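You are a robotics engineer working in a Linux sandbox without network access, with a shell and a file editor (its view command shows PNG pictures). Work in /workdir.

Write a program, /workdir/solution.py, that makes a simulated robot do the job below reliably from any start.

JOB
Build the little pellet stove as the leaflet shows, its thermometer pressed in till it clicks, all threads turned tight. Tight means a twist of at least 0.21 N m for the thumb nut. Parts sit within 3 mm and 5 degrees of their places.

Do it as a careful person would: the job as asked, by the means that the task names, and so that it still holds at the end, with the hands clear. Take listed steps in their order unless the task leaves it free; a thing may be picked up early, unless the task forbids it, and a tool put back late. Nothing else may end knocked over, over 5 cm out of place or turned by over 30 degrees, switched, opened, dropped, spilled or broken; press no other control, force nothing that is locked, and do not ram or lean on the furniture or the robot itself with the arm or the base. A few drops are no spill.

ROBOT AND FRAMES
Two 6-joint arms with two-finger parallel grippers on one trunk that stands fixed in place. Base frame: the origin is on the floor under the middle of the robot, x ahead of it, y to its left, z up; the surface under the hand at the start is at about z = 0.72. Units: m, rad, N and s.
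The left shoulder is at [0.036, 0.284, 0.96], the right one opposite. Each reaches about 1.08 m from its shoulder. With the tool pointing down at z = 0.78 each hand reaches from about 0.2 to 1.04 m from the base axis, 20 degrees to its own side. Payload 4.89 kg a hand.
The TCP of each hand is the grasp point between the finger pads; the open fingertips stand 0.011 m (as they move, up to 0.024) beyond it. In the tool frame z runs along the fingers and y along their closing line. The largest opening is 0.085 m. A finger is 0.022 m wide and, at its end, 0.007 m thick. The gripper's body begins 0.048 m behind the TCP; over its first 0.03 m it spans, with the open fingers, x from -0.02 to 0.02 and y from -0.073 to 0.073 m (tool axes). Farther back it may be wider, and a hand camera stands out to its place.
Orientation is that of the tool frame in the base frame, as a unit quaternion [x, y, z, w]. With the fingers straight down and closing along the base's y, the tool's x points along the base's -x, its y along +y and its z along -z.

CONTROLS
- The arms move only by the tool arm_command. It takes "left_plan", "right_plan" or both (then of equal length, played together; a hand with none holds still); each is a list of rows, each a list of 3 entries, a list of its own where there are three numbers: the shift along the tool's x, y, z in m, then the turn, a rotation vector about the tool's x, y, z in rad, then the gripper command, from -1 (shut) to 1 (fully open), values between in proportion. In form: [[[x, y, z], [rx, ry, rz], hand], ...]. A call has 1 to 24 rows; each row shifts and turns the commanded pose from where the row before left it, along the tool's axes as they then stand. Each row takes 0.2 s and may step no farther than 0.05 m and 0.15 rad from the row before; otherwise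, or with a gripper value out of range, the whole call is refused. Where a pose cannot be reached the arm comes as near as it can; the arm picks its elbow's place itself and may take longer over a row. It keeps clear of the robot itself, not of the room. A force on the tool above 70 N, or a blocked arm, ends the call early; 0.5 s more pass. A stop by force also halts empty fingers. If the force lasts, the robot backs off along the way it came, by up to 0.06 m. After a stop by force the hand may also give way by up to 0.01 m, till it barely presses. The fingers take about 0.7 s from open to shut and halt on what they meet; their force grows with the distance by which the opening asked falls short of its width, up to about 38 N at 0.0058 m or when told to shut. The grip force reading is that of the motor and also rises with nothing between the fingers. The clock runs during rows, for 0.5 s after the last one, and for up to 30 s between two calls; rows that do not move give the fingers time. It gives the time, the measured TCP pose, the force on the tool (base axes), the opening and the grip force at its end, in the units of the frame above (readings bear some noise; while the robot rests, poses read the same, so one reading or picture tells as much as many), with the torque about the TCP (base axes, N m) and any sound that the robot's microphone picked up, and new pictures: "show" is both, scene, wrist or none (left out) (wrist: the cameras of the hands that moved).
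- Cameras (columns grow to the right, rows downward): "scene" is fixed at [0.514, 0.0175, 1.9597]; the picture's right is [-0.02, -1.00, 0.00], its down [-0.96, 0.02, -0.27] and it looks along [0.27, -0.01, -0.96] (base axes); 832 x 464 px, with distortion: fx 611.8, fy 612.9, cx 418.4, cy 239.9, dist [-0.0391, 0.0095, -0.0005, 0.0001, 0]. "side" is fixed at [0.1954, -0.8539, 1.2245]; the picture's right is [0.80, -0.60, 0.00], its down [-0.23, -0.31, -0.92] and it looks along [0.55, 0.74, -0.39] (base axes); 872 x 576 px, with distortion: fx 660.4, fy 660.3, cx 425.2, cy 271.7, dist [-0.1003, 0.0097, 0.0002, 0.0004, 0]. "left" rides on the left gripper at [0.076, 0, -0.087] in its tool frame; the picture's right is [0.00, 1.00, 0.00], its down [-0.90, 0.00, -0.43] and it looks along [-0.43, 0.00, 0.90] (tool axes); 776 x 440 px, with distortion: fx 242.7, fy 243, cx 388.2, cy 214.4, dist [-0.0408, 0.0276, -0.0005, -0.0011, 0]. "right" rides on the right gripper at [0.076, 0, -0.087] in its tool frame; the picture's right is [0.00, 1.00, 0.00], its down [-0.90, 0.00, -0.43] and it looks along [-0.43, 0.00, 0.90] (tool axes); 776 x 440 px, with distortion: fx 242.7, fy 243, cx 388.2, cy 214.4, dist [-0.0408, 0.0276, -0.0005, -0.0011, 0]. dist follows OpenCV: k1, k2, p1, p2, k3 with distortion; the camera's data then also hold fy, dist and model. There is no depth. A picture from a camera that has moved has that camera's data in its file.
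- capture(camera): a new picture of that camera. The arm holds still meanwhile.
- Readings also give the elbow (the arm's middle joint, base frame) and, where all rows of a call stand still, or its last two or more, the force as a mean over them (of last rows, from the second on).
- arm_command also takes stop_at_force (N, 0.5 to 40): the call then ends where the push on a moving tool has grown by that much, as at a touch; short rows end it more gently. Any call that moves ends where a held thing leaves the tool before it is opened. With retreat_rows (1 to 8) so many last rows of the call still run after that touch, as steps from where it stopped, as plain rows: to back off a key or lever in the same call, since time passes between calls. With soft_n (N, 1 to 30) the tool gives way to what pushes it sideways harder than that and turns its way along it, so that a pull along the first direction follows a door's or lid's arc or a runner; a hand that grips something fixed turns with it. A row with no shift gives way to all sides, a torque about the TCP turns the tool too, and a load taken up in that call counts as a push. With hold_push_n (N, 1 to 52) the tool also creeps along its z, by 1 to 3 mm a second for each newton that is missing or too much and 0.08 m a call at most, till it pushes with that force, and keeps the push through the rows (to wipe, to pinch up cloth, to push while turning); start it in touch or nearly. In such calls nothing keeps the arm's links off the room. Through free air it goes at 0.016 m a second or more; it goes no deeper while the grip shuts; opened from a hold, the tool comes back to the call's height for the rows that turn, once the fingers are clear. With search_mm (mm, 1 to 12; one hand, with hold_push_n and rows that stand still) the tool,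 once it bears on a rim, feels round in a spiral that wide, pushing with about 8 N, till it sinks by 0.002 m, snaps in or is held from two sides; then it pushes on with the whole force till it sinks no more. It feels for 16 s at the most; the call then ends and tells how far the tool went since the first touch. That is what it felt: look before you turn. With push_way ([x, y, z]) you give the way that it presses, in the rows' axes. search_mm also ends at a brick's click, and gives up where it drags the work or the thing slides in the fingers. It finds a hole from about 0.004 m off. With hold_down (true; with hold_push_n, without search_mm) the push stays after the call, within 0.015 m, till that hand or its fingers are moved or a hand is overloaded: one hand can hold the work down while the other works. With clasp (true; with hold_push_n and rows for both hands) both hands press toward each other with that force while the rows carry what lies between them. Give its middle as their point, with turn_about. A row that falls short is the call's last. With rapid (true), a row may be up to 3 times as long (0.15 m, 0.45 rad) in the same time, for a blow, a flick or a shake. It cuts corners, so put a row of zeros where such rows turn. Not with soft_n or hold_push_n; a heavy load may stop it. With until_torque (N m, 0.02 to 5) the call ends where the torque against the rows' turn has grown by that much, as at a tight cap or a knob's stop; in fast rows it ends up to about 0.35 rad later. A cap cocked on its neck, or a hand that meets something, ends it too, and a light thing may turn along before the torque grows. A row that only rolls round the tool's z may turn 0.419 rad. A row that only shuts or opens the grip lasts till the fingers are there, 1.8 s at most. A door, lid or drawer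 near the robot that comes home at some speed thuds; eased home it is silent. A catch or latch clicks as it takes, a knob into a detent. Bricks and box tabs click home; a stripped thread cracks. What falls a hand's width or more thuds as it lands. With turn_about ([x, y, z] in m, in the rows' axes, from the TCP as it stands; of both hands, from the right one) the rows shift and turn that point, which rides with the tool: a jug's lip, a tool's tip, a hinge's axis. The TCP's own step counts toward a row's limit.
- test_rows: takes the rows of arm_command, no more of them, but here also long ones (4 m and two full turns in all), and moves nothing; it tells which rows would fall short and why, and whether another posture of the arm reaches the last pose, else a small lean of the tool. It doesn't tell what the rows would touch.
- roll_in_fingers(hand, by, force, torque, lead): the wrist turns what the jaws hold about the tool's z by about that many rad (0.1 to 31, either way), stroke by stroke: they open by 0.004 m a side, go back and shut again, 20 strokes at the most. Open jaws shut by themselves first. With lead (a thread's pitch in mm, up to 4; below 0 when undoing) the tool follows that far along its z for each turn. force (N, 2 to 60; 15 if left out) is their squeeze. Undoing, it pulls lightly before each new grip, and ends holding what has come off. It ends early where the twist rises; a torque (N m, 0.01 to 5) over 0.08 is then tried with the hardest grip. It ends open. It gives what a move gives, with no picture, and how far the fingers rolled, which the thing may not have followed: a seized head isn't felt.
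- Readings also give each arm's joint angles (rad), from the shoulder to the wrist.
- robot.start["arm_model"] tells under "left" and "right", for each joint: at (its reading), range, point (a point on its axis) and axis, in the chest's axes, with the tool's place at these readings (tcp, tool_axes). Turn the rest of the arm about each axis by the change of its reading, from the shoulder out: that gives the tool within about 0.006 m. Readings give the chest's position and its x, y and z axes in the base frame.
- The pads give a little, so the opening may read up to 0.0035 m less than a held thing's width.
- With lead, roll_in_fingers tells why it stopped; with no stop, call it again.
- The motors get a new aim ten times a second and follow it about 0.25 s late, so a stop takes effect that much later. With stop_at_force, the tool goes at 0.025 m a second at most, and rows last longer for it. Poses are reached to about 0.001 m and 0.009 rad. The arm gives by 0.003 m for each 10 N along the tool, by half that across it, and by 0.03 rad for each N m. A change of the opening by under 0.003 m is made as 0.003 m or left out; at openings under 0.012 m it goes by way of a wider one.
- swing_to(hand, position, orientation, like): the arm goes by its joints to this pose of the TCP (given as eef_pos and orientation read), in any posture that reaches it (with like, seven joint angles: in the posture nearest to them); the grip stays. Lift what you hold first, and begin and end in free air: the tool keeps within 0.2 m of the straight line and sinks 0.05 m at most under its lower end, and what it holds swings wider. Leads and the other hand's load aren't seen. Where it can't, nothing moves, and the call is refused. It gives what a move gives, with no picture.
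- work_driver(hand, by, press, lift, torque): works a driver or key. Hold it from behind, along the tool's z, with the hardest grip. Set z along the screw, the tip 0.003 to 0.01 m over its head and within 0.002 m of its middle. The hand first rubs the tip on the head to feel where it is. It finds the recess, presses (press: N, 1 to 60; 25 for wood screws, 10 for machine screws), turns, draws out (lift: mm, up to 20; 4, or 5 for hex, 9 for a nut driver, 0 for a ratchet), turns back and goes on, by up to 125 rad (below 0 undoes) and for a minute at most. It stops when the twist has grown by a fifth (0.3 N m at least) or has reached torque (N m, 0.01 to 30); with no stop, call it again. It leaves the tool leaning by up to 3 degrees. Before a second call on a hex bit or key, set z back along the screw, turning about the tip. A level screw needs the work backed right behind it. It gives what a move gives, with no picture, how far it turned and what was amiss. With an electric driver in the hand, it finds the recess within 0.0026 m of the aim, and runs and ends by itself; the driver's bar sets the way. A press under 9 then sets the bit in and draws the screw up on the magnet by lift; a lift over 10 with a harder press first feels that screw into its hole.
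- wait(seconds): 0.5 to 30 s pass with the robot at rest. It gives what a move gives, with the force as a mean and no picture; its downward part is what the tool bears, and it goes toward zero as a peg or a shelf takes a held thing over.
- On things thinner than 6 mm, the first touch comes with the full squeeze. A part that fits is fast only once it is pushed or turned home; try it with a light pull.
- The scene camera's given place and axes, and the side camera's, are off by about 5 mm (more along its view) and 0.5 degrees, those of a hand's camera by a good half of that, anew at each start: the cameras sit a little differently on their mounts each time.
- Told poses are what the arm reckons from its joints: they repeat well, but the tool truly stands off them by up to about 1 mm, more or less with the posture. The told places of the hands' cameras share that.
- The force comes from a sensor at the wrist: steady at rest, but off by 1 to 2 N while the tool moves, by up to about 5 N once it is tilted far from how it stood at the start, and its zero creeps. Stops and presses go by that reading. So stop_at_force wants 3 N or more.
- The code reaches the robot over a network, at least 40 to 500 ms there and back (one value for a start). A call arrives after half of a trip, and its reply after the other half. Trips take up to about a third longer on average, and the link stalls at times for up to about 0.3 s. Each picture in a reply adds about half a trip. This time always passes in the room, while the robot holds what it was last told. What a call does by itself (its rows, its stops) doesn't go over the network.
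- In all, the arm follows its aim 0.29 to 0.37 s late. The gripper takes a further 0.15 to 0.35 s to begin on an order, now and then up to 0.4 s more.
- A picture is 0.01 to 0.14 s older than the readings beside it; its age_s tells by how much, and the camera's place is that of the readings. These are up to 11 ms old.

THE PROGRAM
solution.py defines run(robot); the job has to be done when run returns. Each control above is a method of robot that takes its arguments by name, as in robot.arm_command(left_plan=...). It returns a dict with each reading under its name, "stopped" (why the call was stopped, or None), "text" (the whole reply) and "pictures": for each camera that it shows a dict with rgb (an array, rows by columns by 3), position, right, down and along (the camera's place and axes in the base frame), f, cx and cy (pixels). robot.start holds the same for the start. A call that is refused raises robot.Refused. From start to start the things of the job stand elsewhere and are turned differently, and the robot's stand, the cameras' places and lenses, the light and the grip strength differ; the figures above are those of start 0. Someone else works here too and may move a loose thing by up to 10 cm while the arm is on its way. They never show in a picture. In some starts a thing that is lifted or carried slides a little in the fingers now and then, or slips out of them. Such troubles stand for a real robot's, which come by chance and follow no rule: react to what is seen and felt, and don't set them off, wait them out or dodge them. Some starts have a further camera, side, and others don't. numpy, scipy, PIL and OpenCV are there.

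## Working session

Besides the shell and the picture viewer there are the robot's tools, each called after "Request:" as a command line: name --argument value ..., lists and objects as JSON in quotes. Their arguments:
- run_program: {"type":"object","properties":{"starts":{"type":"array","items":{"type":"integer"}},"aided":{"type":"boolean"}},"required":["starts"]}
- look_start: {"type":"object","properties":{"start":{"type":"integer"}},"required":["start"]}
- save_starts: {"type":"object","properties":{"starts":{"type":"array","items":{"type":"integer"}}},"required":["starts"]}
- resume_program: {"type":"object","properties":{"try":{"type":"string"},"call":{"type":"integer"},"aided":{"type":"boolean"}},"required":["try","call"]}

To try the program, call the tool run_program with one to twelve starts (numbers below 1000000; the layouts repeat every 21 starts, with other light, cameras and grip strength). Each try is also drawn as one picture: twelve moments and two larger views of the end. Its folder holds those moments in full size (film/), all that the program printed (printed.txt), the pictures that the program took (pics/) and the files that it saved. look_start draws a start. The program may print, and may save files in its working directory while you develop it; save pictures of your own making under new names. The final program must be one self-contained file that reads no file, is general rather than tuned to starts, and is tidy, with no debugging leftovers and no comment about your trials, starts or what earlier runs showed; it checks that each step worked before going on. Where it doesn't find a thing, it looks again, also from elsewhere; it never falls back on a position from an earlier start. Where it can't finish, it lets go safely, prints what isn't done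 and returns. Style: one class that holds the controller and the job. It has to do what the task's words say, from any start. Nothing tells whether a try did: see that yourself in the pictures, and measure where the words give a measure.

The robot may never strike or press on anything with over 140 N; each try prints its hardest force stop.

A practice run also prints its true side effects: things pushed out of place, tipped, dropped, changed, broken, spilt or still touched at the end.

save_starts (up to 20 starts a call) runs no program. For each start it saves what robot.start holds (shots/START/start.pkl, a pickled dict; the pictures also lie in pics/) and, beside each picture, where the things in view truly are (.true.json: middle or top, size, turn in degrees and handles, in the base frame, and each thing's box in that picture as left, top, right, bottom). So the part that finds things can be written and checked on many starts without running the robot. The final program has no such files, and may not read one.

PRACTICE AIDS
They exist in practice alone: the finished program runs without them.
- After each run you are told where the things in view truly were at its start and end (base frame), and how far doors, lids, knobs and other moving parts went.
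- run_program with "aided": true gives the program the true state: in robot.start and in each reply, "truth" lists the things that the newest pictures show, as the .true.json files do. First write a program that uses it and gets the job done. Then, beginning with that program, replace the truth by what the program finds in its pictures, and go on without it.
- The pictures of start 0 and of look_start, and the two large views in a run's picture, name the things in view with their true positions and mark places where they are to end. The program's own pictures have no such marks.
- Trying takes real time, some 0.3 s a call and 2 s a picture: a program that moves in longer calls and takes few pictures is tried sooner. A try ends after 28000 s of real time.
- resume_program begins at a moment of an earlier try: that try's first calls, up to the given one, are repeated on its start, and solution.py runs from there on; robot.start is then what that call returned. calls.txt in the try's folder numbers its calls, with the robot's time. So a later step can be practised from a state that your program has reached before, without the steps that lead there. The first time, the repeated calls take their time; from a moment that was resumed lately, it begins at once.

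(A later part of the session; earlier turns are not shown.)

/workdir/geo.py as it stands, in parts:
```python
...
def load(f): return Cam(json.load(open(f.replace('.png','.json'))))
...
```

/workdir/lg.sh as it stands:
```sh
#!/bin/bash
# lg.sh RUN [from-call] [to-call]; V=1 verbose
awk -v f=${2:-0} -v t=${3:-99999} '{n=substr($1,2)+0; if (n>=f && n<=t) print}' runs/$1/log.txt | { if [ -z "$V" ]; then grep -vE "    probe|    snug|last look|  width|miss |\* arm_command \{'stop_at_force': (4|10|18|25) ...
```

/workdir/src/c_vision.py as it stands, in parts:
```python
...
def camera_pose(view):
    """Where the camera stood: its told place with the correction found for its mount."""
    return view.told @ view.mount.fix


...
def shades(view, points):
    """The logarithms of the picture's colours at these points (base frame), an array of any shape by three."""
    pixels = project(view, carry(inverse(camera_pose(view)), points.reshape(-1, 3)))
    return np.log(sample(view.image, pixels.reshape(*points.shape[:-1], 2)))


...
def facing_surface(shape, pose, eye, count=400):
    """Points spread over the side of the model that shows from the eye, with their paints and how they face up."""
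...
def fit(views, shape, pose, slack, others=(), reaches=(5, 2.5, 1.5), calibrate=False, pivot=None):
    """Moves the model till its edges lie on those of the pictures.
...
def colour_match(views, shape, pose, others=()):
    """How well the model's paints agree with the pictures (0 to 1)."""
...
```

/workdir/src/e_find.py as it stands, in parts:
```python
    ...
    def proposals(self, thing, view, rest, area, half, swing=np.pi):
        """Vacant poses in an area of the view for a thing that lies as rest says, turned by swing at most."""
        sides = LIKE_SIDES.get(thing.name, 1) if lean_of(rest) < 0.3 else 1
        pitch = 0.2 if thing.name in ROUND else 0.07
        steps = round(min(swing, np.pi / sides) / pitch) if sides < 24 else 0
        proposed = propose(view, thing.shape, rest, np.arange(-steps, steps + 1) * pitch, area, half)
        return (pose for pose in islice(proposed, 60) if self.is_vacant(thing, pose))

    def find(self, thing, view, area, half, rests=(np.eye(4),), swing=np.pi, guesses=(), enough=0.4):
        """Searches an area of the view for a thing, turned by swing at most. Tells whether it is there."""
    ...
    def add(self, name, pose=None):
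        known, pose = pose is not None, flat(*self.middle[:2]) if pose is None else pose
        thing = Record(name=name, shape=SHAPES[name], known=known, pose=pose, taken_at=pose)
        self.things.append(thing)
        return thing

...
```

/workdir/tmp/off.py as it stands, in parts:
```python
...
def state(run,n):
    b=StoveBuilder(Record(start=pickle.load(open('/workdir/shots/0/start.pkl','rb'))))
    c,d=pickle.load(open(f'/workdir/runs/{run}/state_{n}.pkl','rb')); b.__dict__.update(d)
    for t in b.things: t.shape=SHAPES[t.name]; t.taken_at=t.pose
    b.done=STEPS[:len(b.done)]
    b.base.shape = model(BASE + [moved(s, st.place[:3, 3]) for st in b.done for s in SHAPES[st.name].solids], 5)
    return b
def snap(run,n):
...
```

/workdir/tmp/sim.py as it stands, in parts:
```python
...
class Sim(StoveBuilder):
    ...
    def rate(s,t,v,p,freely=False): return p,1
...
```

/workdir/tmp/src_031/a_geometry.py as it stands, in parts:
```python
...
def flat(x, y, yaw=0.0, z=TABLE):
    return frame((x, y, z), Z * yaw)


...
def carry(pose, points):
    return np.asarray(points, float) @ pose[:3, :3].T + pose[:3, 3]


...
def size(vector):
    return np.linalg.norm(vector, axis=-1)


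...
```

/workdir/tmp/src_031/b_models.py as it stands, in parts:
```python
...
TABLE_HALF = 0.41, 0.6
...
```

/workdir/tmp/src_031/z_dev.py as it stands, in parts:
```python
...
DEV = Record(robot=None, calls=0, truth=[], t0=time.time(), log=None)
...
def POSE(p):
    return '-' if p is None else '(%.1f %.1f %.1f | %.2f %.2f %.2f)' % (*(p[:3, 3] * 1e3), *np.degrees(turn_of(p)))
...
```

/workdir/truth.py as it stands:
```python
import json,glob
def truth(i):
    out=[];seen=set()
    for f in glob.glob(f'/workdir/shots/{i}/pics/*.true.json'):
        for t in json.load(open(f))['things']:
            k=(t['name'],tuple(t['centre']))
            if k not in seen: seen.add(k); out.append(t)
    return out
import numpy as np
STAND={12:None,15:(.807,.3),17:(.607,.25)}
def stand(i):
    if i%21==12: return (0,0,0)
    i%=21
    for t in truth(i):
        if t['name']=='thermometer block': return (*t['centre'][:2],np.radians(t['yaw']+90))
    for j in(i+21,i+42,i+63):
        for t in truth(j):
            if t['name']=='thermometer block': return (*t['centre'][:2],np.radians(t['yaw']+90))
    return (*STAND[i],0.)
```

```bash
cd /workdir && W=220 ./lg.sh 033_start225 380 500 | head -120; cat runs/033_start225/printed.txt | head -30; cat tmp/off.py tmp/t20.py
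```

```text
[383]   hold 0.59 (-0.1 0.2 -0.2 | -0.01 -0.00 -0.00) 0.56 (0.4 0.1 -0.8 | 0.00 0.98 -0.01) F [-0.2 -0.3 -1.1]
[383]   parent base 0.41 (-1.1 -0.2 0.0 | -0.20)
[385]   hold 0.66 (-0.1 0.1 0.0 | 0.01 0.01 -0.01) 0.64 (0.1 0.2 -0.2 | 0.00 1.02 -0.01) F [ 0.2  0.  -1.2]
[385]   parent base 0.55 (-0.6 -0.1 0.0 | 0.03)
[408]   lowered F [-0.2 -0.1 -0.5] M [-0.07  0.05  0.  ] [0.234 0.266 0.763]
[409]   hold 0.67 (-0.1 0.1 -0.0 | 0.00 -0.01 0.00) 0.69 (1.5 0.1 -0.4 | -0.00 0.27 -0.00) F [-0.1  0.2  0.1]
[409]   before release [0.339 0.302 0.742] 0.4
[414]   parent base 0.49 (1.1 0.2 0.0 | 0.05)
[414]   seat grate 0.75 0.76 [-1.696  0.18  -0.002] 1.5 err [-0.6  1.  -0.3] yaw 74.0
[414] == checkpoint step 5 grate t 1074.7 real 1458
[420]   pushed -0.01305689518864896 [-25.8   5.2   3.2] None
[424]   find base 0.51 of [0.51] (856.3 125.1 720.0 | -15.79) 
[424] back (-79.6 -5.2 0.0 | -15.61) (-1.1 -0.1 0.0 | -0.21)
[429]   pushed -0.014368954191242102 [-23.8   5.8   5.6] None
[433]   find base 0.53 of [0.53] (898.3 115.9 720.0 | -15.03) 
[433] back (-37.5 -14.3 0.0 | -14.85) (0.2 -0.6 0.0 | 0.15)
[435]   find base 0.47 of [0.47] (898.0 116.2 720.0 | -15.08) 
[435]   parent base 0.69 (0.7 -0.1 0.0 | 0.06)
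[435]   sway 0.93 [-4.2   -0.053 51.805] err [ 0.6  0.8 -0.1] tilt 6 yaw 75.0
[444]   find base 0.52 of [0.52] (899.4 115.8 720.0 | -15.03) 
[444]   parent base 0.72 (-0.1 -0.1 0.0 | 0.03)
[444]   sway 0.97 [ 0.358 -0.307 52.002] err [ 0.5 -0.1  0. ] yaw 75.0
[444] == checkpoint righted t 1149.8 real 1537
[444] take chimney left lean 15 skew 0 width 0.046 open 0.076
[446]   find chimney 0.00 of [0.72] - 
[446]   find chimney 0.10 of [0.1 0.1] (878.7 523.6 720.0 | -0.53) err [30.7  4.6  0. ] yaw 108.0
[446]   find chimney 0.23 of [0.72 0.23 0.12 0.23] (711.2 547.5 720.0 | -0.53) err [-136.8   28.5    0. ] yaw 108.0
[446] search chimney
[448]   glance 0.27/90/[1002.  661.  754.] 0.21/0/[888. 624. 781.] 0.21/90/[1007.  664.  743.] 0.19/0/[842. 522. 803.]
[452]   inspect 0.23/90/0 0.23/90/0 0.21/90/0 0.16/90/0 0.16/90/0 0.14/90/0 0.14/90/0 0.13/90/0 0.13/90/0 0.12/90/0
[452]   inspected chimney 0.23 (1010.9 653.8 743.0 | -127.19 0.20 127.19) tilt 90 err [112.9 134.9 -27. ] yaw 108.0
[454]   overview 0.43/90/[833.   1. 743.] 0.38/0/[865. 491. 770.] 0.29/0/[904. 586. 770.] 0.04/0/[629. -36. 770.]
[456]   glance 0.40/90/[981. 122. 820.] 0.39/90/[956. -22. 809.] 0.38/0/[994.  40. 803.] 0.36/90/[949.  -4. 820.]
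[462]   inspect 0.35/90/65 0.35/90/65 0.35/90/65 0.34/90/65 0.33/90/65 0.31/90/65 0.22/90/76 0.21/90/76 0.20/90/32 0.19/90/65
[462]   inspected chimney 0.35 (1017.3 32.4 809.0 | -58.26 75.65 58.26) tilt 90 err [ 182.1 -438.2   39. ] yaw 108.0
[464]   glance 0.36/90/[846. 681. 743.] 0.36/90/[861. 672. 754.] 0.29/90/[919. 672. 754.] 0.29/90/[928. 680. 743.]
[468]   inspect 0.23/90/0 0.23/90/0 0.22/90/0 0.21/90/0 0.21/90/0 0.21/90/10 0.18/90/10 0.17/90/0 0.17/90/0 0.14/90/0
[468]   inspected chimney 0.23 (794.9 665.8 743.0 | 0.31 90.00 -0.31) tilt 90 err [ -3.1 146.5 -27. ] yaw 108.0
[470]   glance 0.37/0/[849. 510. 781.] 0.23/0/[973. 237. 781.] 0.21/90/[859. 304. 776.] 0.20/90/[1006.  250.  754.]
[476]   inspect 0.82/0/0 0.82/0/0 0.81/0/0 0.28/0/10 0.26/0/10 0.21/0/21 0.19/90/10 0.18/90/10 0.17/90/10 0.17/90/10
[476]   inspected chimney 0.28 (842.3 519.0 731.0 | 0.00) err [-5.7 -0.  11. ] tilt 0 yaw 108.0
[478]   glance 0.41/90/[576. 683. 743.] 0.27/90/[619. 682. 743.] 0.23/90/[816. 529. 776.] 0.20/0/[605. 548. 770.]
[482]   inspect 0.37/90/0 0.37/90/0 0.36/90/0 0.36/90/0 0.36/90/0 0.36/90/0 0.27/90/0 0.22/90/0 0.20/90/0 0.18/90/32
[482]   inspected chimney 0.37 (516.8 668.6 743.0 | 0.02 90.00 -0.02) tilt 90 err [-281.2  149.5  -27. ] yaw 108.0
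[484]   glance 0.34/0/[614. 340. 781.] 0.31/90/[752. 454. 754.] 0.29/90/[754. 458. 743.] 0.27/0/[688. 429. 770.]
[490]   inspect 0.21/90/10 0.21/90/10 0.19/90/10 0.18/90/10 0.17/90/0 0.16/90/10 0.15/90/10 0.14/90/10 0.14/90/54 0.14/90/10
[490]   inspected chimney 0.21 (704.8 444.0 754.0 | -26.83 87.07 26.83) tilt 90 err [-101.9  -46.9  -16. ] yaw 108.0
[490]   glance
[492]   glance 0.32/90/[1228.  212.  743.] 0.31/0/[1143.  517.  902.] 0.29/90/[1228.  231.  743.] 0.23/0/[1170.  253.  770.]
[492]   inspect 0.38/3/130 0.37/89/130 0.37/0/131 0.36/90/131 0.32/90/0 0.32/90/0 0.30/90/0 0.29/90/0 0.29/90/131 0.27/90/131
[492]   inspected chimney 0.38 (1140.7 515.7 851.7 | -0.57 3.80 0.00) tilt 4 err [296.   -2.8 131.6] yaw 108.0
[492] SETBACK the chimney is out of reach
[492] == checkpoint setback t 1318.0 real 1748
[493] SETBACK the hood is out of reach
[493] == checkpoint setback t 1324.6 real 1752
[494] SETBACK the hood is out of reach
[494] == checkpoint setback t 1325.8 real 1753
[495] SETBACK the hood is out of reach
[495] == checkpoint setback t 1327.0 real 1754
[496] SETBACK the hood is out of reach
[496] == checkpoint setback t 1328.1 real 1755
the chimney is out of reach; trying again
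the hood is out of reach; trying again
the hood is out of reach; trying again
the hood is out of reach; trying again
Stopped because the hood is out of reach. Not done: hood, nut, nut, thermometer, front, hopper, lid, chimney, cowl.
import sys,glob,pickle,time; sys.path.insert(0,'/workdir')
exec(''.join(open(f).read() for f in sorted(glob.glob('/workdir/src/[a-y]*.py')))+open('/workdir/src/z_dev.py').read())
from truth import *
def LOG(*a): pass
def tpose(t):
    k=NAMES[t['name']]; sh=SHAPES[k]; P=flat(*t['centre'][:2],np.radians(t['yaw']+90),t['centre'][2])@frame(turn=Y*-np.radians(t['tilt']))
    mid=(sh.low+sh.high)/2
    if k=='cowl': mid=np.array([0,0,.0225])
    return k,P@frame(-mid)
def world(i):
    b=StoveBuilder(Record(start=pickle.load(open(f'/workdir/shots/{i}/start.pkl','rb'))))
    s=stand(i)
    if i%21==12: home=flat(.58,-.6,np.radians(-46))
    else: home=flat(*s)@frame((.1265,-.17,0))
    b.base=b.add('base',home); b.base.seated=True; b.table=b.home=home
    b.add('stand',home@frame((-.1265,.17,0)))
    T={}
    for j in (i,i+21,i+42,i+63):
        for t in truth(j):
            if t['name'] in NAMES and NAMES[t['name']]!='stand' and not any(n==t['name'] and size(np.subtract(c,t['centre']))<.012 for n,c in T): T[t['name'],tuple(t['centre'])]=t
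    for t in T.values():
        k,P=tpose(t); b.add(k,P if k in PLATE_PLACES else ground_of(P))
    if b.named('guard'): b.add('rack',ground_of(b.named('guard')[0].pose@inverse(PLATE_PLACES['guard'])))
    for hand in SIDES:
        poses = (b.rest_pose(hand, heading * SIDES[hand]) for heading in np.arange(-0.3, -1.2, -0.15))
        b.rests[hand] = next((p for p in poses if b.clearance(hand, [p], WIDEST) > 0.035), b.rests[hand])
    return b
def state(run,n):
    b=StoveBuilder(Record(start=pickle.load(open('/workdir/shots/0/start.pkl','rb'))))
    c,d=pickle.load(open(f'/workdir/runs/{run}/state_{n}.pkl','rb')); b.__dict__.update(d)
    for t in b.things: t.shape=SHAPES[t.name]; t.taken_at=t.pose
    b.done=STEPS[:len(b.done)]
    b.base.shape = model(BASE + [moved(s, st.place[:3, 3]) for st in b.done for s in SHAPES[st.name].solids], 5)
    return b
def snap(run,n):
    d=pickle.load(open(f'/workdir/runs/{run}/snaps/{n:04d}.pkl','rb'))
    b=StoveBuilder(Record(start=pickle.load(open('/workdir/shots/0/start.pkl','rb'))))
    b.hand,b.tools,b.width,b.in_hand,b.table=d['hand'],d['tools'],d['width'],d['in_hand'],d['table']; b.done=STEPS[:d['done']]
    for name,pose,known,held in d['things']:
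        t=b.add(name,pose); t.known=known
        if held: b.load=t
        if name=='base': b.base=t; t.shape=model(BASE + [moved(s, st.place[:3, 3]) for st in b.done for s in SHAPES[st.name].solids], 5)
    v=Record(**d['view']); v.image=cv2.imread(f'/workdir/runs/{run}/snaps/{n:04d}.png')[...,::-1].astype('f4')+12.5
    v.hands=[(gripper(round(min(WIDEST,b.width),3)),b.tools[h]) for h in ([b.hand] if d['camera'] in SIDES else SIDES)]
    b.mounts[d['camera']]=v.mount; DEV.truth=d['truth']
    return b,v
exec(open('/workdir/tmp/off.py').read())
def plot(b,title):
    im=np.full((330,520,3),255,'u1'); px=lambda p:np.c_[(.85-p[:,1])*330,(1.3-p[:,0])*330].astype('i4')
    for t in b.things:
        f=footprint(t.shape,[t.pose],0)[:,0]; cv2.polylines(im,[px(f)],True,(200,80,0),1); cv2.putText(im,t.name[:3],tuple(map(int,px(t.pose[None,:2,3])[0]-(10,0))),0,.33,(0,0,0))
    cv2.polylines(im,[px(carry(b.table,[(-.41,-.6,0),(.41,-.6,0),(.41,.6,0),(-.41,.6,0)]))],True,(0,0,0))
    th=np.linspace(-1.5,1.5,50)
    for s in (1,-1):
        for r,c in ((.92,(0,0,255)),(1.06,(170,170,255))): cv2.polylines(im,[px(np.c_[.06+r*np.cos(th),.42*s+r*np.sin(th)])],False,c)
    cv2.putText(im,str(title),(5,20),0,.7,(0,0,0)); return im
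if __name__=='__main__':
    ims=[plot(world(int(i)),i) for i in sys.argv[1:]]; ims+=[ims[0]*0]*(-len(ims)%3)
    cv2.imwrite('/workdir/tmp/lay.png',np.vstack([np.hstack(ims[k:k+3]) for k in range(0,len(ims),3)]))
```

```bash
cd /workdir && cat tmp/sim.py simall.sh tmp/t25.py; cat tmp/z3.py
```

```text
exec(open('/workdir/tmp/off.py').read())
import traceback
VERB=False
def LOG(*a):
    s=' '.join(map(str,a))
    if VERB or s.startswith(('park','SETBACK','  draw rack','work place')): print('    ',s,flush=True)
def SAVE(*a): pass
class Refused(Exception): pass
class Sim(StoveBuilder):
    rows=0
    def note(s,reply):
        if not hasattr(s,'tools'): return StoveBuilder.note(s,reply)
        s.width=s.widths[s.hand]
        if s.load: s.load.pose=s.tool@s.in_hand
    def play(s,rows,**o):
        for sh,tu,g in rows:
            s.tools[s.hand]=s.tool@frame(sh,tu); s.rows+=1
        s.widths[s.hand]=max(s.opening[s.hand],s.held_width if s.load else s.gw or 0)
        s.reply={**s.reply,'stopped':None,'text':'click'}; s.note(s.reply)
        if not posture(s.hand,s.tool): print('     !! out of reach',s.hand,POSE(s.tool),traceback.extract_stack()[-3].name)
    gw=None
    def close_on(s,thing,grasp,look_first):
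        s.gw=grasp.width; r=StoveBuilder.close_on(s,thing,grasp,False); s.gw=None; return r
    def look(s): return None
    def look_at(s,*a,**k):
        s.look=lambda:1
        return StoveBuilder.look_at(s,*a,**k)
    def find_near(s,t,v): return True
    def rate(s,t,v,p,freely=False): return p,1
    def check_hold(s,v,enough=0): pass
    def draw_near(s):
        StoveBuilder.draw_near(s)
        if apart(s.base.pose,s.home)>.005: s.base.pose=s.base.pose@frame((s.rng.uniform(.002,.006),s.rng.uniform(0,.003),0),Z*s.rng.uniform(0,.02))
    def push_back(s):
        far=apart(s.base.pose,s.home)>STRAY+.003; StoveBuilder.push_back(s)
        if far: s.base.pose=s.base.pose@frame((s.rng.uniform(0,.006),s.rng.uniform(-.004,.002),0),Z*s.rng.uniform(-.03,.04))
    def measure(s,*a): return 1
    def calibrate(s): pass
    def survey(s): pass
    def insert(s,step):
        s.move(s.over_seat(step, step.depth + 0.008)); 
        if step.name=='guard': s.slot_in(step)
        s.move(s.over_seat(step,step.short))
    def screw_down(s,step,nut):
        s.release(s.held_width+RELEASE); s.back_off()
    def check_seat(s,thing,step):
        s.look_across(s.tool)
        s.things=[t for t in s.things if t is not thing]; s.done.append(step)
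        s.base.shape=model(s.base.shape.solids+[moved(q,step.place[:3,3]) for q in thing.shape.solids],5)
    def sway_of_guard(s):
        s.find_base(reaches=(0.22,0.27,0.33)); return s.sways.pop(0)
def sim(i):
    b=world(i%21); b.__class__=Sim; b.widths=dict.fromkeys(SIDES,WIDEST); b.robot=Record(Refused=Refused); b.sways=[-.004,.004,0]; b.places=(b.home,b.home)
    for h in SIDES: b.tools[h]=b.rests[h]
    b.rng=np.random.default_rng(i); i%=21
    for t in b.things:
        if t.name in STAGES and t.name not in PLATE_PLACES: t.pose=t.pose@frame((*b.rng.normal(size=2)*.001,0))
    need={'brick':4,'nut':2}
    miss=[n for n in {s.name for s in STEPS} if len(b.named(n))!=need.get(n,1)]
    t0=time.time(); print('layout',i,flush=True)
    try: b.work()
    except Exception: traceback.print_exc(limit=-3)
    print('   rows',b.rows,'base',POSE(inverse(b.home)@b.base.pose),'%.0fs'%(time.time()-t0),flush=True)
if __name__=='__main__':
    for a in sys.argv[1:]:
        if a=='v': VERB=True
        else: sim(int(a))
#!/bin/bash
cd /workdir; a=(); b=(); k=0; for i in "$@"; do ((k++%2)) && a+=($i) || b+=($i); done
OMP_NUM_THREADS=1 ./py tmp/sim.py "${a[@]}" > tmp/sim_a.txt 2>&1 & OMP_NUM_THREADS=1 ./py tmp/sim.py "${b[@]}" > tmp/sim_b.txt 2>&1; wait
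cat tmp/sim_a.txt tmp/sim_b.txt | sed -e 's/ 720.0 | -\?0.00 -\?0.00 / /; s/ 0.0 | -\?0.00 -\?0.00 / /g; s/tilt 0 //' | grep -v "trying again" | cut -c1-140
exec(open('/workdir/tmp/off.py').read())
def why(b,goal):
    hand=b.hand; start=b.tool
    print('start',POSE(start),'goal',POSE(goal),'roll',posture(hand,start).roll,posture(hand,goal).roll,'gaps',[b.clearance(hand,[p],b.width,b.load,b.in_hand) for p in (start,goal)])
    for laps in (0,1,-1):
        ps=arc(hand,start,goal,laps,np.zeros(2))
        print(laps,''.join('+' if posture(hand,drawn_in(hand,shifted(p,Z*(0.95-p[2,3])))) else '-' for p in ps))
        if laps==0:
          for z in (0.9,0.95,1.0,1.05,1.1): print('   ',z,' '.join('%d'%(1e3*max(-.099,b.clearance(hand,[drawn_in(hand,shifted(p,Z*(z-p[2,3])))],b.width,b.load,b.in_hand))) for p in ps))
b=state('032_start22',582); why(b,b.over_seat(STEPS[6],STEPS[6].above))
b=state('032_start45',559); why(b,flat(.725,-.2755,np.radians(78.62),TABLE+.03)@inverse(b.in_hand))
def run(robot):
    b = LOAD(robot, '/workdir/runs/033_start210/state_574.pkl')
    step = STEPS[len(b.done)]
    b.fetch(step); b.approach(step)
    b.move(b.over_seat(step, step.depth + 0.008), 0.005, stop_at_force=6)
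    view = b.look(); b.check_hold(view); b.measure(step, [view])
    R = b.seat_of(step)[:3, :3]
    for off in [(0, 0), (1, 0), (2, 0), (-1, 0), (1, 1), (1, -1), (3, 0), (1, 2), (1, -2)]:
        b.settle(shifted(b.over_seat(step, step.depth + 0.004) @ b.in_hand, R @ (off[0] * MM, off[1] * MM, 0)))
        change = b.feel()
        LOG('OFFSET', off)
        for k in range(22):
            b.nudge(-Z * MM)
            f, m = change()
            LOG('   ', b.misfit(step, b.load.pose)[0] * 1e3, f, np.cross(Z, m))
            if f[2] > 6: break
        b.move(b.over_seat(step, step.depth + 0.004), 0.002)
        LOG('   up', b.force)
        b.check_hold(b.look())
```

```bash
cd /workdir && cat > tmp/t36.py <<'E'
exec(open('/workdir/tmp/off.py').read())
b=state('033_start225',444)
for t in b.things: print(t.name,t.known,POSE(t.pose))
print()
b,v=snap('033_start225',446)
for t in DEV.truth: print(t['name'],np.round(t['centre'],3))
E
./py tmp/t36.py; W=220 ./lg.sh 033_start225 0 60 | head -70
```

```text
base True (899.3 115.8 720.0 | 0.00 0.00 -14.99)
hood True (1135.3 515.2 720.0 | 0.00 0.00 -87.88)
rack True (1034.6 -187.1 720.0 | 0.00 0.00 37.97)
hopper True (610.6 331.6 720.0 | 0.00 0.00 -0.53)
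nut True (612.9 190.9 720.0 | 0.00 0.00 -0.53)
nut True (888.4 621.2 720.0 | 0.00 0.00 -0.53)
stand True (808.0 299.9 720.0 | 0.00 0.00 -0.07)
lid True (838.5 514.9 746.1 | -72.58 123.54 26.42)
thermometer True (905.4 389.3 720.0 | 0.00 0.00 -0.53)
cowl True (666.5 565.9 720.0 | 0.00 0.00 -0.53)
chimney True (852.1 522.3 720.0 | 0.00 0.00 -0.53)
front True (1055.0 -171.6 725.5 | 1.26 -3.58 38.72)

fire brick [0.882 0.199 0.761]
fire brick [0.869 0.151 0.761]
fire brick [0.855 0.102 0.761]
fire brick [0.842 0.051 0.761]
flame guard [0.957 0.1   0.776]
stove front [ 1.051 -0.175  0.775]
fire grate [0.994 0.09  0.768]
stove hood [1.132 0.51  0.786]
chimney pipe [0.848 0.519 0.77 ]
rain cowl [0.663 0.561 0.742]
pellet hopper [0.613 0.326 0.748]
hopper lid [0.728 0.459 0.734]
thumb nut [0.612 0.191 0.727]
thumb nut [0.885 0.618 0.727]
stove thermometer [0.904 0.387 0.738]
thermometer block [0.807 0.3   0.736]
[3]   find base 0.54 of [0.24 0.5  0.48 0.54 0.22 0.21] (930.2 131.4 720.0 | -0.26) 
[3] table (-2.5 -2.9 0.0 | -0.26) 0.53
[6]   find base 0.71 of [0.71] (934.6 130.8 720.0 | -0.18) 
[6] table (-2.0 -2.9 0.0 | -0.35) 0.56
[8]   find hood 0.65 of [0.65 0.48 0.65 0.5  0.65 0.44] (1135.3 515.2 720.0 | -87.88) err [ 3.4  1.7 -0.3] yaw -177.0
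[8]   find full rack 0.54 of [0.54 0.41 0.42 0.38 0.33 0.31] (1044.4 -185.7 720.0 | 18.73) 
[8]   find brick 0.88 of [0.7  0.59 0.88] (826.2 -74.3 720.0 | -6.72) err [-3.8  0.7  0. ] yaw -96.0
[8]   find brick 0.70 of [0.7  0.59 0.64] (829.2 -161.1 720.0 | 2.66) err [-4.8 -0.1  0. ] yaw -87.0
[8]   find brick 0.64 of [0.59 0.64 0.59] (666.0 -334.7 720.0 | -73.69) err [-6.   1.3  0. ] yaw 17.0
[8]   find brick 0.59 of [0.59 0.59 0.59] (861.4 -233.5 720.0 | -0.65) err [-5.6 -0.5  0. ] yaw -90.0
[8]   find grate 0.66 of [0.65 0.66 0.65] (871.2 -359.3 720.0 | -72.00) err [-5.8 -1.3 -0.3] yaw 19.0
[8]   find hopper 0.70 of [0.7  0.33 0.13] (610.6 331.6 720.0 | -0.53) err [-2.4  5.6  0.6] yaw 71.0
[8]   find nut 0.76 of [0.76 0.64 0.23] (694.7 175.5 720.0 | -0.53) err [-2.3  3.5  0.5] yaw -67.0
[8]   find nut 0.64 of [0.64 0.23 0.12] (888.4 621.2 720.0 | -0.53) err [3.4 3.2 0.5] yaw 54.0
[8]   find stand 0.74 of [0.74 0.26 0.09] (807.1 302.5 720.0 | -0.85) 
[8]   find lid 0.38 of [0.21 0.27 0.38] (848.9 525.3 720.0 | -0.53) err [112.9 137.3  -1. ] yaw -118.0
[8]   find thermometer 0.68 of [0.68 0.28 0.36] (905.4 389.3 720.0 | -0.53) err [1.4 2.3 0.6] yaw -107.0
[8]   find cowl 0.68 of [0.68 0.26 0.07] (666.5 565.9 720.0 | -0.53) err [3.5 4.9 0. ] yaw 118.0
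[8]   find chimney 0.67 of [0.67 0.26 0.37] (852.1 522.3 720.0 | -0.53) err [4.1 3.3 0. ] yaw 108.0
[8] search lid
[10]   glance 0.18/140/[ 775. -105.  758.] 0.18/140/[ 769. -107.  736.] 0.18/140/[754. -98. 758.] 0.13/0/[743. -48. 755.]
[12]   overview 0.56/180/[665. 570. 733.] 0.47/140/[841. 544. 736.] 0.47/180/[861. 516. 733.] 0.27/0/[508. 703. 733.] 0.17/140/[ 832. -437.  736.] 0.02/0/[628. -40. 733.]
[14]   glance 0.36/180/[667. 566. 733.] 0.32/180/[655. 553. 766.] 0.30/140/[674. 713. 736.] 0.30/140/[623. 713. 736.]
[20]   inspect 0.22/140/0 0.21/140/0 0.20/180/0 0.20/180/0 0.20/180/0 0.19/140/0 0.17/140/0 0.16/140/0 0.16/140/0 0.16/140/0
[20]   inspected lid 0.2 (666.1 563.2 746.0 | 0.00 180.00 0.00) tilt 180 err [-69.9 175.2  -1. ] yaw -118.0
[22]   glance 0.29/140/[848. 517. 736.] 0.29/180/[842. 518. 733.] 0.21/140/[849. 519. 835.] 0.16/180/[846. 525. 832.]
[26]   inspect 0.29/140/0 0.27/140/0 0.27/140/0 0.25/140/0 0.24/180/0 0.23/180/0 0.23/140/0 0.22/140/0 0.22/140/0 0.21/140/0
[26]   inspected lid 0.29 (838.5 514.9 746.1 | -72.58 123.54 26.42) tilt 140 err [106.6 134.2   2.2] yaw -118.0
[28]   glance 0.21/140/[479. 607. 736.] 0.21/180/[531. 670. 733.] 0.18/140/[520. 611. 736.] 0.15/0/[546. 686. 733.]
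[31]   glance 0.22/140/[770. -21. 758.] 0.20/180/[796. -26. 755.] 0.17/180/[774. -23. 755.] 0.16/140/[ 763. -118.  736.]
[34]   glance 0.36/140/[802.  26. 780.] 0.27/140/[802.  20. 769.] 0.26/140/[810.  38. 791.] 0.24/180/[792.  19. 788.]
[40]   inspect 0.20/138/45 0.19/172/29 0.19/140/43 0.19/139/43 0.19/140/54 0.19/139/43 0.19/180/32 0.19/139/43 0.18/139/43 0.18/139/43
[40]   inspected lid 0.2 (812.8 7.6 791.6 | -58.59 128.08 21.05) tilt 139 err [  82.5 -374.    47.8] yaw -118.0
[43]   glance 0.39/140/[1027. -220.  791.] 0.37/140/[1044. -229.  791.] 0.29/180/[1023. -232.  788.] 0.24/140/[858. -30. 758.]
[49]   inspect 0.21/143/83 0.21/174/100 0.20/180/98 0.20/140/0 0.19/140/0 0.18/140/98 0.18/140/10 0.18/140/98 0.18/140/98 0.17/140/98
[49]   inspected lid 0.21 (1068.1 -155.1 829.9 | 163.41 24.45 -54.05) tilt 143 err [ 324.7 -545.5   85.5] yaw -118.0
[51]   glance 0.19/140/[ 695. -425.  758.] 0.15/180/[ 706. -300.  755.] 0.14/180/[ 701. -257.  733.] 0.13/140/[ 686. -434.  736.]
[54]   glance 0.41/140/[976. -24. 736.] 0.34/180/[983. 272. 733.] 0.30/140/[863.  34. 791.] 0.30/140/[866.  29. 780.]
```

```bash
cd /workdir && ls runs/033_start225/snaps | head -20; W=220 ./lg.sh 033_start225 54 140 | head -70; cat runs/033_start225/printed.txt; ls runs/033_start225
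```

```text
0003.pkl
0003.png
0006.pkl
0006.png
0008.pkl
0008.png
0010.pkl
0010.png
0012.pkl
0012.png
0014.pkl
0014.png
0016.pkl
0016.png
0018.pkl
0018.png
0020.pkl
0020.png
0022.pkl
0022.png
[54]   glance 0.41/140/[976. -24. 736.] 0.34/180/[983. 272. 733.] 0.30/140/[863.  34. 791.] 0.30/140/[866.  29. 780.]
[61]   inspect 0.21/180/0 0.20/180/0 0.19/180/32 0.19/140/0 0.17/140/0 0.17/180/32 0.16/140/0 0.16/140/32 0.16/140/0 0.14/140/0
[61]   inspected lid 0.21 (938.4 4.2 746.0 | 0.00 180.00 0.00) tilt 180 err [ 202.4 -383.8   -1. ] yaw -118.0
[64]   glance 0.74/0/[736. 389. 733.] 0.73/0/[736. 389. 733.] 0.54/0/[732. 388. 744.] 0.39/180/[724. 387. 744.]
[70]   inspect 0.25/0/0 0.24/0/0 0.12/140/0 0.12/140/0 0.12/140/0 0.11/0/10 0.11/140/0 0.11/180/0 0.10/140/0 0.10/140/0
[70]   inspected lid 0.25 (736.0 389.6 720.0 | 0.00) err [  8.  -69.4  -1. ] tilt 0 yaw -121.0
[73]   glance 0.28/140/[ 943. -194.  758.] 0.20/180/[ 943. -192.  755.] 0.20/180/[ 830. -367.  766.] 0.18/0/[ 865. -355.  766.]
[79]   inspect 0.18/147/17 0.17/139/19 0.17/140/21 0.17/140/21 0.17/140/21 0.17/140/0 0.17/140/21 0.17/140/0 0.16/180/0 0.16/180/0
[79]   inspected lid 0.18 (942.8 -184.4 764.6 | -15.11 146.96 4.67) tilt 148 err [ 221.6 -641.9   19.7] yaw -121.0
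[82]   glance 0.32/180/[850. 514. 733.] 0.28/180/[852. 508. 744.] 0.27/140/[1049.  200.  780.] 0.26/0/[849. 515. 744.]
[86]   inspect 0.26/139/0 0.25/139/0 0.25/140/0 0.24/139/0 0.24/139/0 0.24/139/0 0.23/180/0 0.22/180/0 0.21/139/0 0.20/180/10
[86]   inspected lid 0.26 (837.4 515.3 746.1 | -56.62 130.18 20.61) tilt 140 err [115.1  62.4   2.2] yaw -121.0
[89]   glance 0.19/140/[1031. -222.  791.] 0.18/180/[1037. -244.  788.] 0.18/0/[1157.  -20.  733.] 0.18/180/[1033.    6.  755.]
[92]   glance 0.23/0/[1285.   40.  733.] 0.18/140/[1076.  165.  780.] 0.17/180/[1082.   38.  766.] 0.15/180/[1070.   91.  777.]
[92]   inspect 0.24/0/0 0.23/0/0 0.23/0/0 0.20/180/32 0.19/140/0 0.18/140/0 0.18/140/0 0.16/140/0 0.16/140/0 0.15/180/0
[92]   inspected lid 0.24 (1286.7 42.4 720.0 | 0.00) err [ 558.7 -416.6   -1. ] tilt 0 yaw -121.0
[95]   glance 0.16/180/[1105. -420.  744.] 0.15/180/[1092. -307.  733.] 0.12/140/[1116. -290.  736.] 0.12/180/[1095. -428.  733.]
[98]   glance 0.17/0/[1287.  366.  733.] 0.16/180/[1026.  245.  766.] 0.14/180/[1255.  362.  733.] 0.13/140/[1046.  237.  769.]
[100]   glance 0.21/0/[834. 518. 832.] 0.21/180/[998. 660. 744.] 0.21/0/[875. 598. 744.] 0.21/180/[1009.  668.  733.]
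[100]   glance
[109] calibrated right 4 0.76 (-1.5 3.5 -3.7 | -0.18 -0.04 0.02) (935.2 129.9 720.0 | 0.04)
[118] calibrated left 4 0.76 (-0.6 0.3 1.3 | -0.09 -0.05 -0.05) (935.9 130.1 720.0 | -0.17)
[118] == checkpoint survey t 452.8 real 716
[118] work place 0.51 (-124.4 -3.5 0.0 | -16.73) (-37.6 -13.7 0.0 | -15.00) -0.06 ['nut']
[118] take nut left lean 0 skew 0 width 0.028 open 0.058
[123]   find nut 0.73 of [0.73] (698.5 172.4 720.0 | -0.53) err [1.5 0.4 0.5] yaw -67.0
[123]   both 0.7 (698.2 172.5 720.0 | -0.53) err [1.2 0.5 0.5] yaw -67.0
[127] park nut (613.1 190.9 720.0 | -0.53) lean 0
[130]   hold 0.86 (-0.2 0.3 -0.0 | -0.00 0.01 -0.00) 0.87 (-0.7 0.3 0.7 | -0.00 -0.13 -0.00) F [-0.2 -1.1 -1.2]
[135]   find nut 0.73 of [0.73] (612.9 190.9 720.0 | -0.53) err [ 0.9 -0.1  0.5] yaw -67.0
[135] take base left lean 0 skew 0 width 0.004 open 0.034
[137]   find base 0.77 of [0.77] (936.1 129.6 720.0 | -0.17) 
the chimney is out of reach; trying again
the hood is out of reach; trying again
the hood is out of reach; trying again
the hood is out of reach; trying again
Stopped because the hood is out of reach. Not done: hood, nut, nut, thermometer, front, hopper, lid, chimney, cowl.
calls.txt
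film
film.png
log.txt
pics
printed.txt
snaps
solution.py
state_118.pkl
state_165.pkl
state_200.pkl
state_233.pkl
state_275.pkl
state_312.pkl
state_374.pkl
state_414.pkl
state_444.pkl
state_492.pkl
state_493.pkl
state_494.pkl
state_495.pkl
state_496.pkl
```

View /workdir/runs/033_start225/snaps/0008.png

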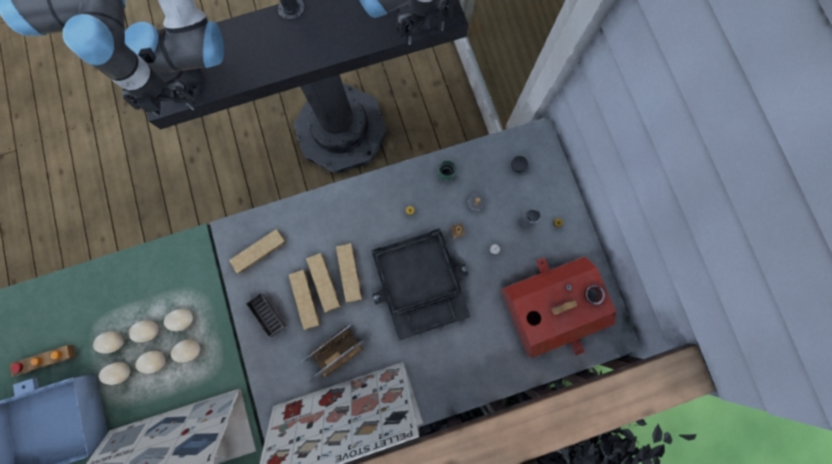

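```bash
cd /workdir && cat > tmp/t37.py <<'E'
exec(open('/workdir/tmp/off.py').read())
b,v=snap('033_start225',8)
lid=b.add('lid')
true=flat(.736,.388)
print('true', b.rate(lid,[v],true)[1], fit([v],lid.shape,true,(.01,.01,0,0,0,0),reaches=(10,5,2.5,1.5))[1], colour_match([v],lid.shape,b.rate(lid,[v],true)[0]))
for p in islice(b.proposals(lid,v,np.eye(4),b.table,TABLE_HALF),20):
    print(POSE(p), round(b.rate(lid,[v],p)[1],2))
im=cv2.imread('/workdir/runs/033_start225/snaps/0008.png')[140:270,400:600]
cv2.imwrite('/workdir/tmp/c.png',cv2.resize(im,None,fx=5,fy=5,interpolation=cv2.INTER_CUBIC))
print(v.grey, np.exp(v.grey))
pts,paints,up=facing_surface(lid.shape,true,camera_pose(v)[:3,3]); sh=shades(v,carry(b.rate(lid,[v],true)[0],pts))-v.grey
for p in set(paints):
  for u in (0,1):
    m=(paints==p)&((up>.5)==u)
    if m.any(): r,g,bl=np.median(sh[m],0); print(p,u,m.sum(),round(r-g,2),round(bl-g,2),round((r+g+bl)/3,2))
E
./py tmp/t37.py; ls shots | wc -l; ls tmp/*.py | head -60; cat tmp/t8.py
```

```text
true 0.5246218128821579 0.6535328695300658 0.7818520078937754
(661.6 573.0 720.0 | 0.00 0.00 -0.53) 0.21
(844.0 556.3 720.0 | 0.00 0.00 -0.53) 0.27
(861.1 518.6 720.0 | 0.00 0.00 -0.53) 0.4
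(527.9 711.7 720.0 | 0.00 0.00 -0.53) 0.37
(1314.2 31.9 720.0 | 0.00 0.00 -0.53) 0.15
(700.5 177.6 720.0 | 0.00 0.00 -0.53) 0.16
(892.1 618.3 720.0 | 0.00 0.00 -0.53) 0.15
(902.4 385.7 720.0 | 0.00 0.00 -0.53) 0.24
(1157.2 -456.7 720.0 | 0.00 0.00 -0.53) 0.24
(918.2 -349.4 720.0 | 0.00 0.00 -0.53) 0.26
(829.8 -441.1 720.0 | 0.00 0.00 -0.53) 0.13
(912.6 403.1 720.0 | 0.00 0.00 -0.53) 0.18
(1348.1 724.1 720.0 | 0.00 0.00 -0.53) 0.21
(896.1 -31.7 720.0 | 0.00 0.00 -0.53) 0.25
(808.8 -10.9 720.0 | 0.00 0.00 -0.53) 0.21
(557.9 713.9 720.0 | 0.00 0.00 -0.53) 0.14
(1139.8 -446.5 720.0 | 0.00 0.00 -0.53) 0.19
(1320.1 134.4 720.0 | 0.00 0.00 -0.53) 0.07
(1317.0 61.9 720.0 | 0.00 0.00 -0.53) 0.04
(674.0 555.3 720.0 | 0.00 0.00 -0.53) 0.2
[4.598 4.687 4.804] [ 99.251 108.505 121.967]
2 0 2 0.0 0.0 -0.1
2 1 275 0.03 -0.02 -0.15
4 0 11 0.15 -0.12 -0.08
4 1 33 0.18 -0.24 -0.0
30
tmp/colours.py
tmp/crop.py
tmp/det.py
tmp/drop.py
tmp/e1.py
tmp/e2.py
tmp/e3.py
tmp/e4.py
tmp/ed1.py
tmp/ed2.py
tmp/ed3.py
tmp/ed4.py
tmp/ed5.py
tmp/ed6.py
tmp/ed7.py
tmp/g1.py
tmp/g2.py
tmp/g3.py
tmp/g4.py
tmp/g5.py
tmp/m_base.py
tmp/m_cowl.py
tmp/m_hood.py
tmp/m_plates.py
tmp/m_small.py
tmp/off.py
tmp/probe.py
tmp/r1.py
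tmp/reach.py
tmp/room.py
tmp/sim.py
tmp/stress.py
tmp/t.py
tmp/t1.py
tmp/t10.py
tmp/t11.py
tmp/t12.py
tmp/t13.py
tmp/t14.py
tmp/t15.py
tmp/t16.py
tmp/t17.py
tmp/t2.py
tmp/t20.py
tmp/t21.py
tmp/t22.py
tmp/t23.py
tmp/t24.py
tmp/t25.py
tmp/t26.py
tmp/t2b.py
tmp/t3.py
tmp/t30.py
tmp/t31.py
tmp/t32.py
tmp/t33.py
tmp/t34.py
tmp/t35.py
tmp/t36.py
tmp/t37.py
import pickle,glob,sys,numpy as np
for run in sys.argv[2:]:
    last=None; print(run)
    for f in sorted(glob.glob(f'/workdir/runs/{run}/snaps/*.pkl')):
        d=pickle.load(open(f,'rb'))
        t=[t for t in d['truth'] if t['name']==sys.argv[1]]
        if t:
            base=[p for n,p,k,h in d['things'] if n=='base']
            rel=(np.linalg.inv(base[0])@np.r_[t[0]['centre'],1])[:3]*1e3 if base else None
            if t[0]['tilt']!=last: print('  ',f[-8:-4],'done',d['done'],t[0]['tilt'],t[0]['yaw'],np.round(rel,1) if rel is not None else '')
            last=t[0]['tilt']
```

View /workdir/tmp/c.png

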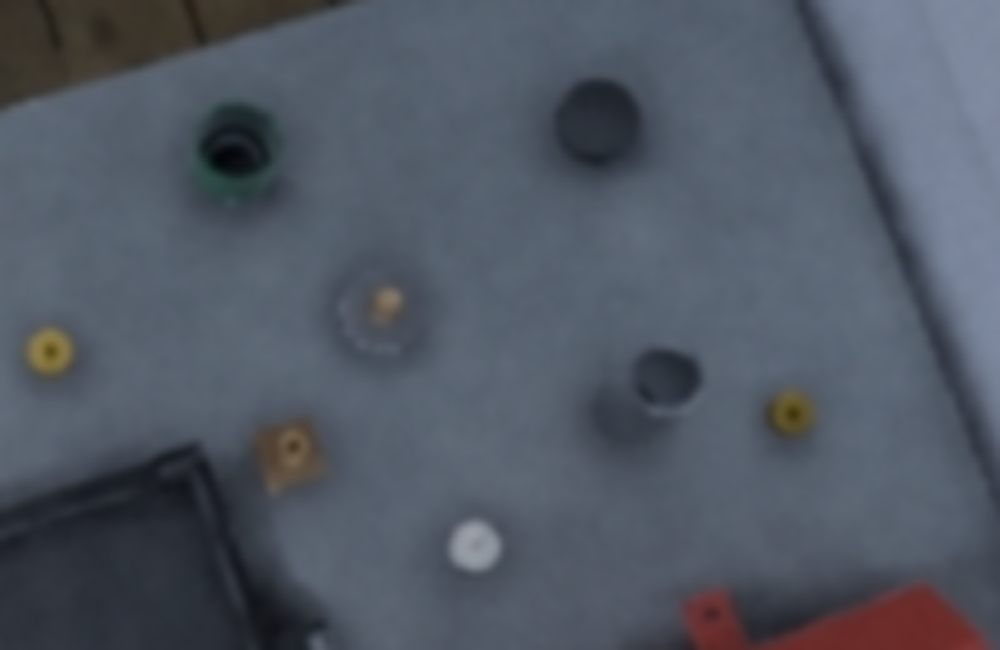

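```bash
cd /workdir && cp -r src src_bak_033 && cat > tmp/t38.py <<'E'
exec(open('/workdir/tmp/off.py').read())
def overviews():
    for run in sorted(glob.glob('/workdir/runs/03[0-3]_start*')+glob.glob('/workdir/runs/02[5-9]_start*')):
        for f in sorted(glob.glob(run+'/snaps/000*.pkl'))[::-1]:
            d=pickle.load(open(f,'rb'))
            if d['camera']=='scene' and d['table'] is not None and len(d['things'])==1 and d['truth']:
                yield run.split('/')[-1],int(f[-8:-4]); break
names=('hood','full rack',*['brick']*4,'grate','hopper','nut','nut','stand','lid','thermometer','cowl','chimney')
seen=set(); todo=[]
for run,n in overviews():
    s=run.split('start')[1]
    if s not in seen: seen.add(s); todo.append((run,n))
k=int(sys.argv[1])
for run,n in todo[k::2]:
    b,v=snap(run,n); out=[]
    def LOG(*a):
        s=a[0].split(); out.append((s[1],float(s[-2]),np.sort(a[1])[::-1],a[-1]))
    for name in names: b.find(b.add(name),v,b.table,TABLE_HALF)
    def bad(e):
        if not e: return False
        return size(np.array(e[e.index('[')+1:e.index(']')].split(),float)[:2])>15
    print(run[4:].ljust(9),' '.join(f"{n[:3]} {s:.2f}{'!!' if bad(e) else ''}"+(f'/{r[1]:.2f}' if n in('lid','chimney','cowl','thermometer','hopper') and len(r)>1 else '') for n,s,r,e in out if n not in('brick',) or s<.5 or bad(e)),flush=True)
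E
(OMP_NUM_THREADS=1 ./py tmp/t38.py 0 > tmp/a0.txt 2>&1 & OMP_NUM_THREADS=1 ./py tmp/t38.py 1 > tmp/a1.txt 2>&1; wait); cat tmp/a0.txt tmp/a1.txt
```

```text
start133  hoo 0.71 ful 0.58 gra 0.66 hop 0.68/0.67 nut 0.68 nut 0.59 sta 0.59 lid 0.27!!/0.25 the 0.74/0.40 cow 0.77/0.37 chi 0.60/0.35
start137  hoo 0.73 ful 0.62 gra 0.66 hop 0.70/0.34 nut 0.67 nut 0.59 sta 0.63 lid 0.73/0.20 the 0.73/0.46 cow 0.74/0.35 chi 0.62/0.30
start141  hoo 0.75 ful 0.57 gra 0.64 hop 0.56/0.27 nut 0.86 nut 0.60 sta 0.68 lid 0.82/0.35 the 0.76/0.35 cow 0.68/0.31 chi 0.66/0.32
start14   hoo 0.69 ful 0.62 gra 0.67 hop 0.71/0.70 nut 0.86 nut 0.75 sta 0.60 lid 0.83/0.27 the 0.81/0.47 cow 0.46/0.22 chi 0.66/0.36
start18   hoo 0.70 ful 0.47 gra 0.65 hop 0.65/0.61 nut 0.74 nut 0.73 sta 0.72 lid 0.54/0.18 the 0.74/0.37 cow 0.74/0.26 chi 0.53/0.25
start24   hoo 0.63 ful 0.59 gra 0.68 hop 0.66/0.65 nut 0.74 nut 0.71 sta 0.76 lid 0.72/0.25 the 0.84/0.52 cow 0.76/0.37 chi 0.60/0.38
start29   hoo 0.75 ful 0.61 gra 0.61 hop 0.64/0.30 nut 0.70 nut 0.63 sta 0.72 lid 0.78/0.25 the 0.80/0.38 cow 0.76/0.76 chi 0.66/0.36
start47   hoo 0.56 ful 0.59 gra 0.75 hop 0.72/0.72 nut 0.66 nut 0.65 sta 0.69 lid 0.56/0.28 the 0.83/0.30 cow 0.74/0.32 chi 0.82/0.33
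start34   hoo 0.70 ful 0.62 gra 0.68 hop 0.55/0.54 nut 0.70 nut 0.47 sta 0.66 lid 0.74/0.22 the 0.76/0.46 cow 0.76/0.75 chi 0.54/0.45
start45   hoo 0.62 ful 0.56 gra 0.69 hop 0.71/0.31 nut 0.76 nut 0.65 sta 0.63 lid 0.62/0.16 the 0.84/0.32 cow 0.76/0.39 chi 0.58/0.27
start61   hoo 0.71 ful 0.63 gra 0.75 hop 0.73/0.27 nut 0.65 nut 0.55 sta 0.69 lid 0.56/0.25 the 0.81/0.39 cow 0.73/0.34 chi 0.52/0.25
start211  hoo 0.69 ful 0.53 gra 0.60 hop 0.61/0.32 nut 0.69 nut 0.55 sta 0.68 lid 0.69/0.33 the 0.72/0.36 cow 0.57/0.34 chi 0.68/0.31
start213  hoo 0.64 ful 0.51 gra 0.66 hop 0.68/0.68 nut 0.70 nut 0.63 sta 0.73 lid 0.60/0.31 the 0.80/0.33 cow 0.77/0.28 chi 0.47/0.25
start215  hoo 0.56 ful 0.59 gra 0.72 hop 0.72/0.72 nut 0.66 nut 0.64 sta 0.71 lid 0.44/0.31 the 0.83/0.39 cow 0.77/0.34 chi 0.63/0.39
start217  hoo 0.66 ful 0.47 gra 0.63 hop 0.54/0.32 nut 0.59 nut 0.54 sta 0.57 lid 0.74/0.37 the 0.74/0.41 cow 0.67/0.22 chi 0.69/0.67
start219  hoo 0.74 ful 0.64 gra 0.71 hop 0.71/0.34 nut 0.80 nut 0.62 sta 0.65 lid 0.53/0.26 the 0.78/0.42 cow 0.74/0.51 chi 0.50/0.42
start229  hoo 0.74 ful 0.62 gra 0.65 hop 0.61/0.23 nut 0.83 nut 0.76 sta 0.73 lid 0.84/0.23 the 0.87/0.36 cow 0.74/0.36 chi 0.66/0.43
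start134  hoo 0.66 ful 0.65 gra 0.68 hop 0.69/0.27 nut 0.71 nut 0.66 sta 0.73 lid 0.81/0.34 the 0.84/0.43 cow 0.70/0.33 chi 0.78/0.40
start139  hoo 0.77 ful 0.56 gra 0.73 hop 0.62/0.62 nut 0.75 nut 0.65 sta 0.75 lid 0.83/0.27 the 0.80/0.40 cow 0.65/0.62 chi 0.69/0.47
start145  hoo 0.71 ful 0.59 gra 0.69 hop 0.62/0.37 nut 0.65 nut 0.56 sta 0.66 lid 0.59/0.30 the 0.74/0.42 cow 0.71/0.32 chi 0.56/0.30
start16   hoo 0.68 ful 0.63 gra 0.75 hop 0.58/0.57 nut 0.85 nut 0.68 sta 0.70 lid 0.63/0.27 the 0.82/0.40 cow 0.59/0.59 chi 0.56/0.27
start20   hoo 0.67 ful 0.59 gra 0.75 hop 0.80/0.79 nut 0.59 nut 0.57 sta 0.67 lid 0.32!!/0.27 the 0.76/0.47 cow 0.73/0.35 chi 0.66/0.50
start26   hoo 0.59 ful 0.59 gra 0.69 hop 0.65/0.60 nut 0.66 nut 0.65 sta 0.67 lid 0.71/0.21 the 0.83/0.39 cow 0.75/0.35 chi 0.69/0.36
start40   hoo 0.74 ful 0.65 gra 0.76 hop 0.75/0.75 nut 0.63 nut 0.62 sta 0.63 lid 0.67/0.28 the 0.82/0.37 cow 0.74/0.74 chi 0.67/0.37
start22   hoo 0.79 ful 0.66 gra 0.71 hop 0.63/0.24 nut 0.85 nut 0.70 sta 0.64 lid 0.76/0.23 the 0.81/0.35 cow 0.69/0.32 chi 0.62/0.25
start35   hoo 0.68 ful 0.59 gra 0.60 hop 0.66/0.64 nut 0.74 nut 0.63 sta 0.65 lid 0.82/0.32 the 0.79/0.40 cow 0.31!!/0.30 chi 0.64/0.27
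start50   hoo 0.69 ful 0.60 gra 0.60 hop 0.58/0.21 nut 0.68 nut 0.68 sta 0.68 lid 0.83/0.31 the 0.80/0.41 cow 0.58/0.42 chi 0.67/0.39
start210  hoo 0.66 ful 0.63 gra 0.64 hop 0.72/0.72 nut 0.74 nut 0.66 sta 0.70 lid 0.61/0.28 the 0.72/0.43 cow 0.79/0.40 chi 0.64/0.47
start212  hoo 0.66 ful 0.57 gra 0.69 hop 0.68/0.29 nut 0.77 nut 0.64 sta 0.71 lid 0.79/0.31 the 0.78/0.41 cow 0.60/0.48 chi 0.69/0.36
start214  hoo 0.71 ful 0.69 gra 0.67 hop 0.64/0.30 nut 0.64 nut 0.56 sta 0.64 lid 0.83/0.24 the 0.82/0.35 cow 0.77/0.54 chi 0.68/0.40
start216  hoo 0.64 ful 0.57 gra 0.71 hop 0.69/0.68 nut 0.65 nut 0.64 sta 0.66 lid 0.39!!/0.21 the 0.81/0.42 cow 0.72/0.31 chi 0.55/0.35
start218  hoo 0.68 ful 0.61 gra 0.66 hop 0.60/0.25 nut 0.69 nut 0.67 sta 0.63 lid 0.85/0.35 the 0.79/0.40 cow 0.63/0.41 chi 0.53/0.44
start225  hoo 0.65 ful 0.54 gra 0.66 hop 0.69/0.34 nut 0.75 nut 0.64 sta 0.74 lid 0.40!!/0.27 the 0.69/0.37 cow 0.68/0.26 chi 0.67/0.41
```

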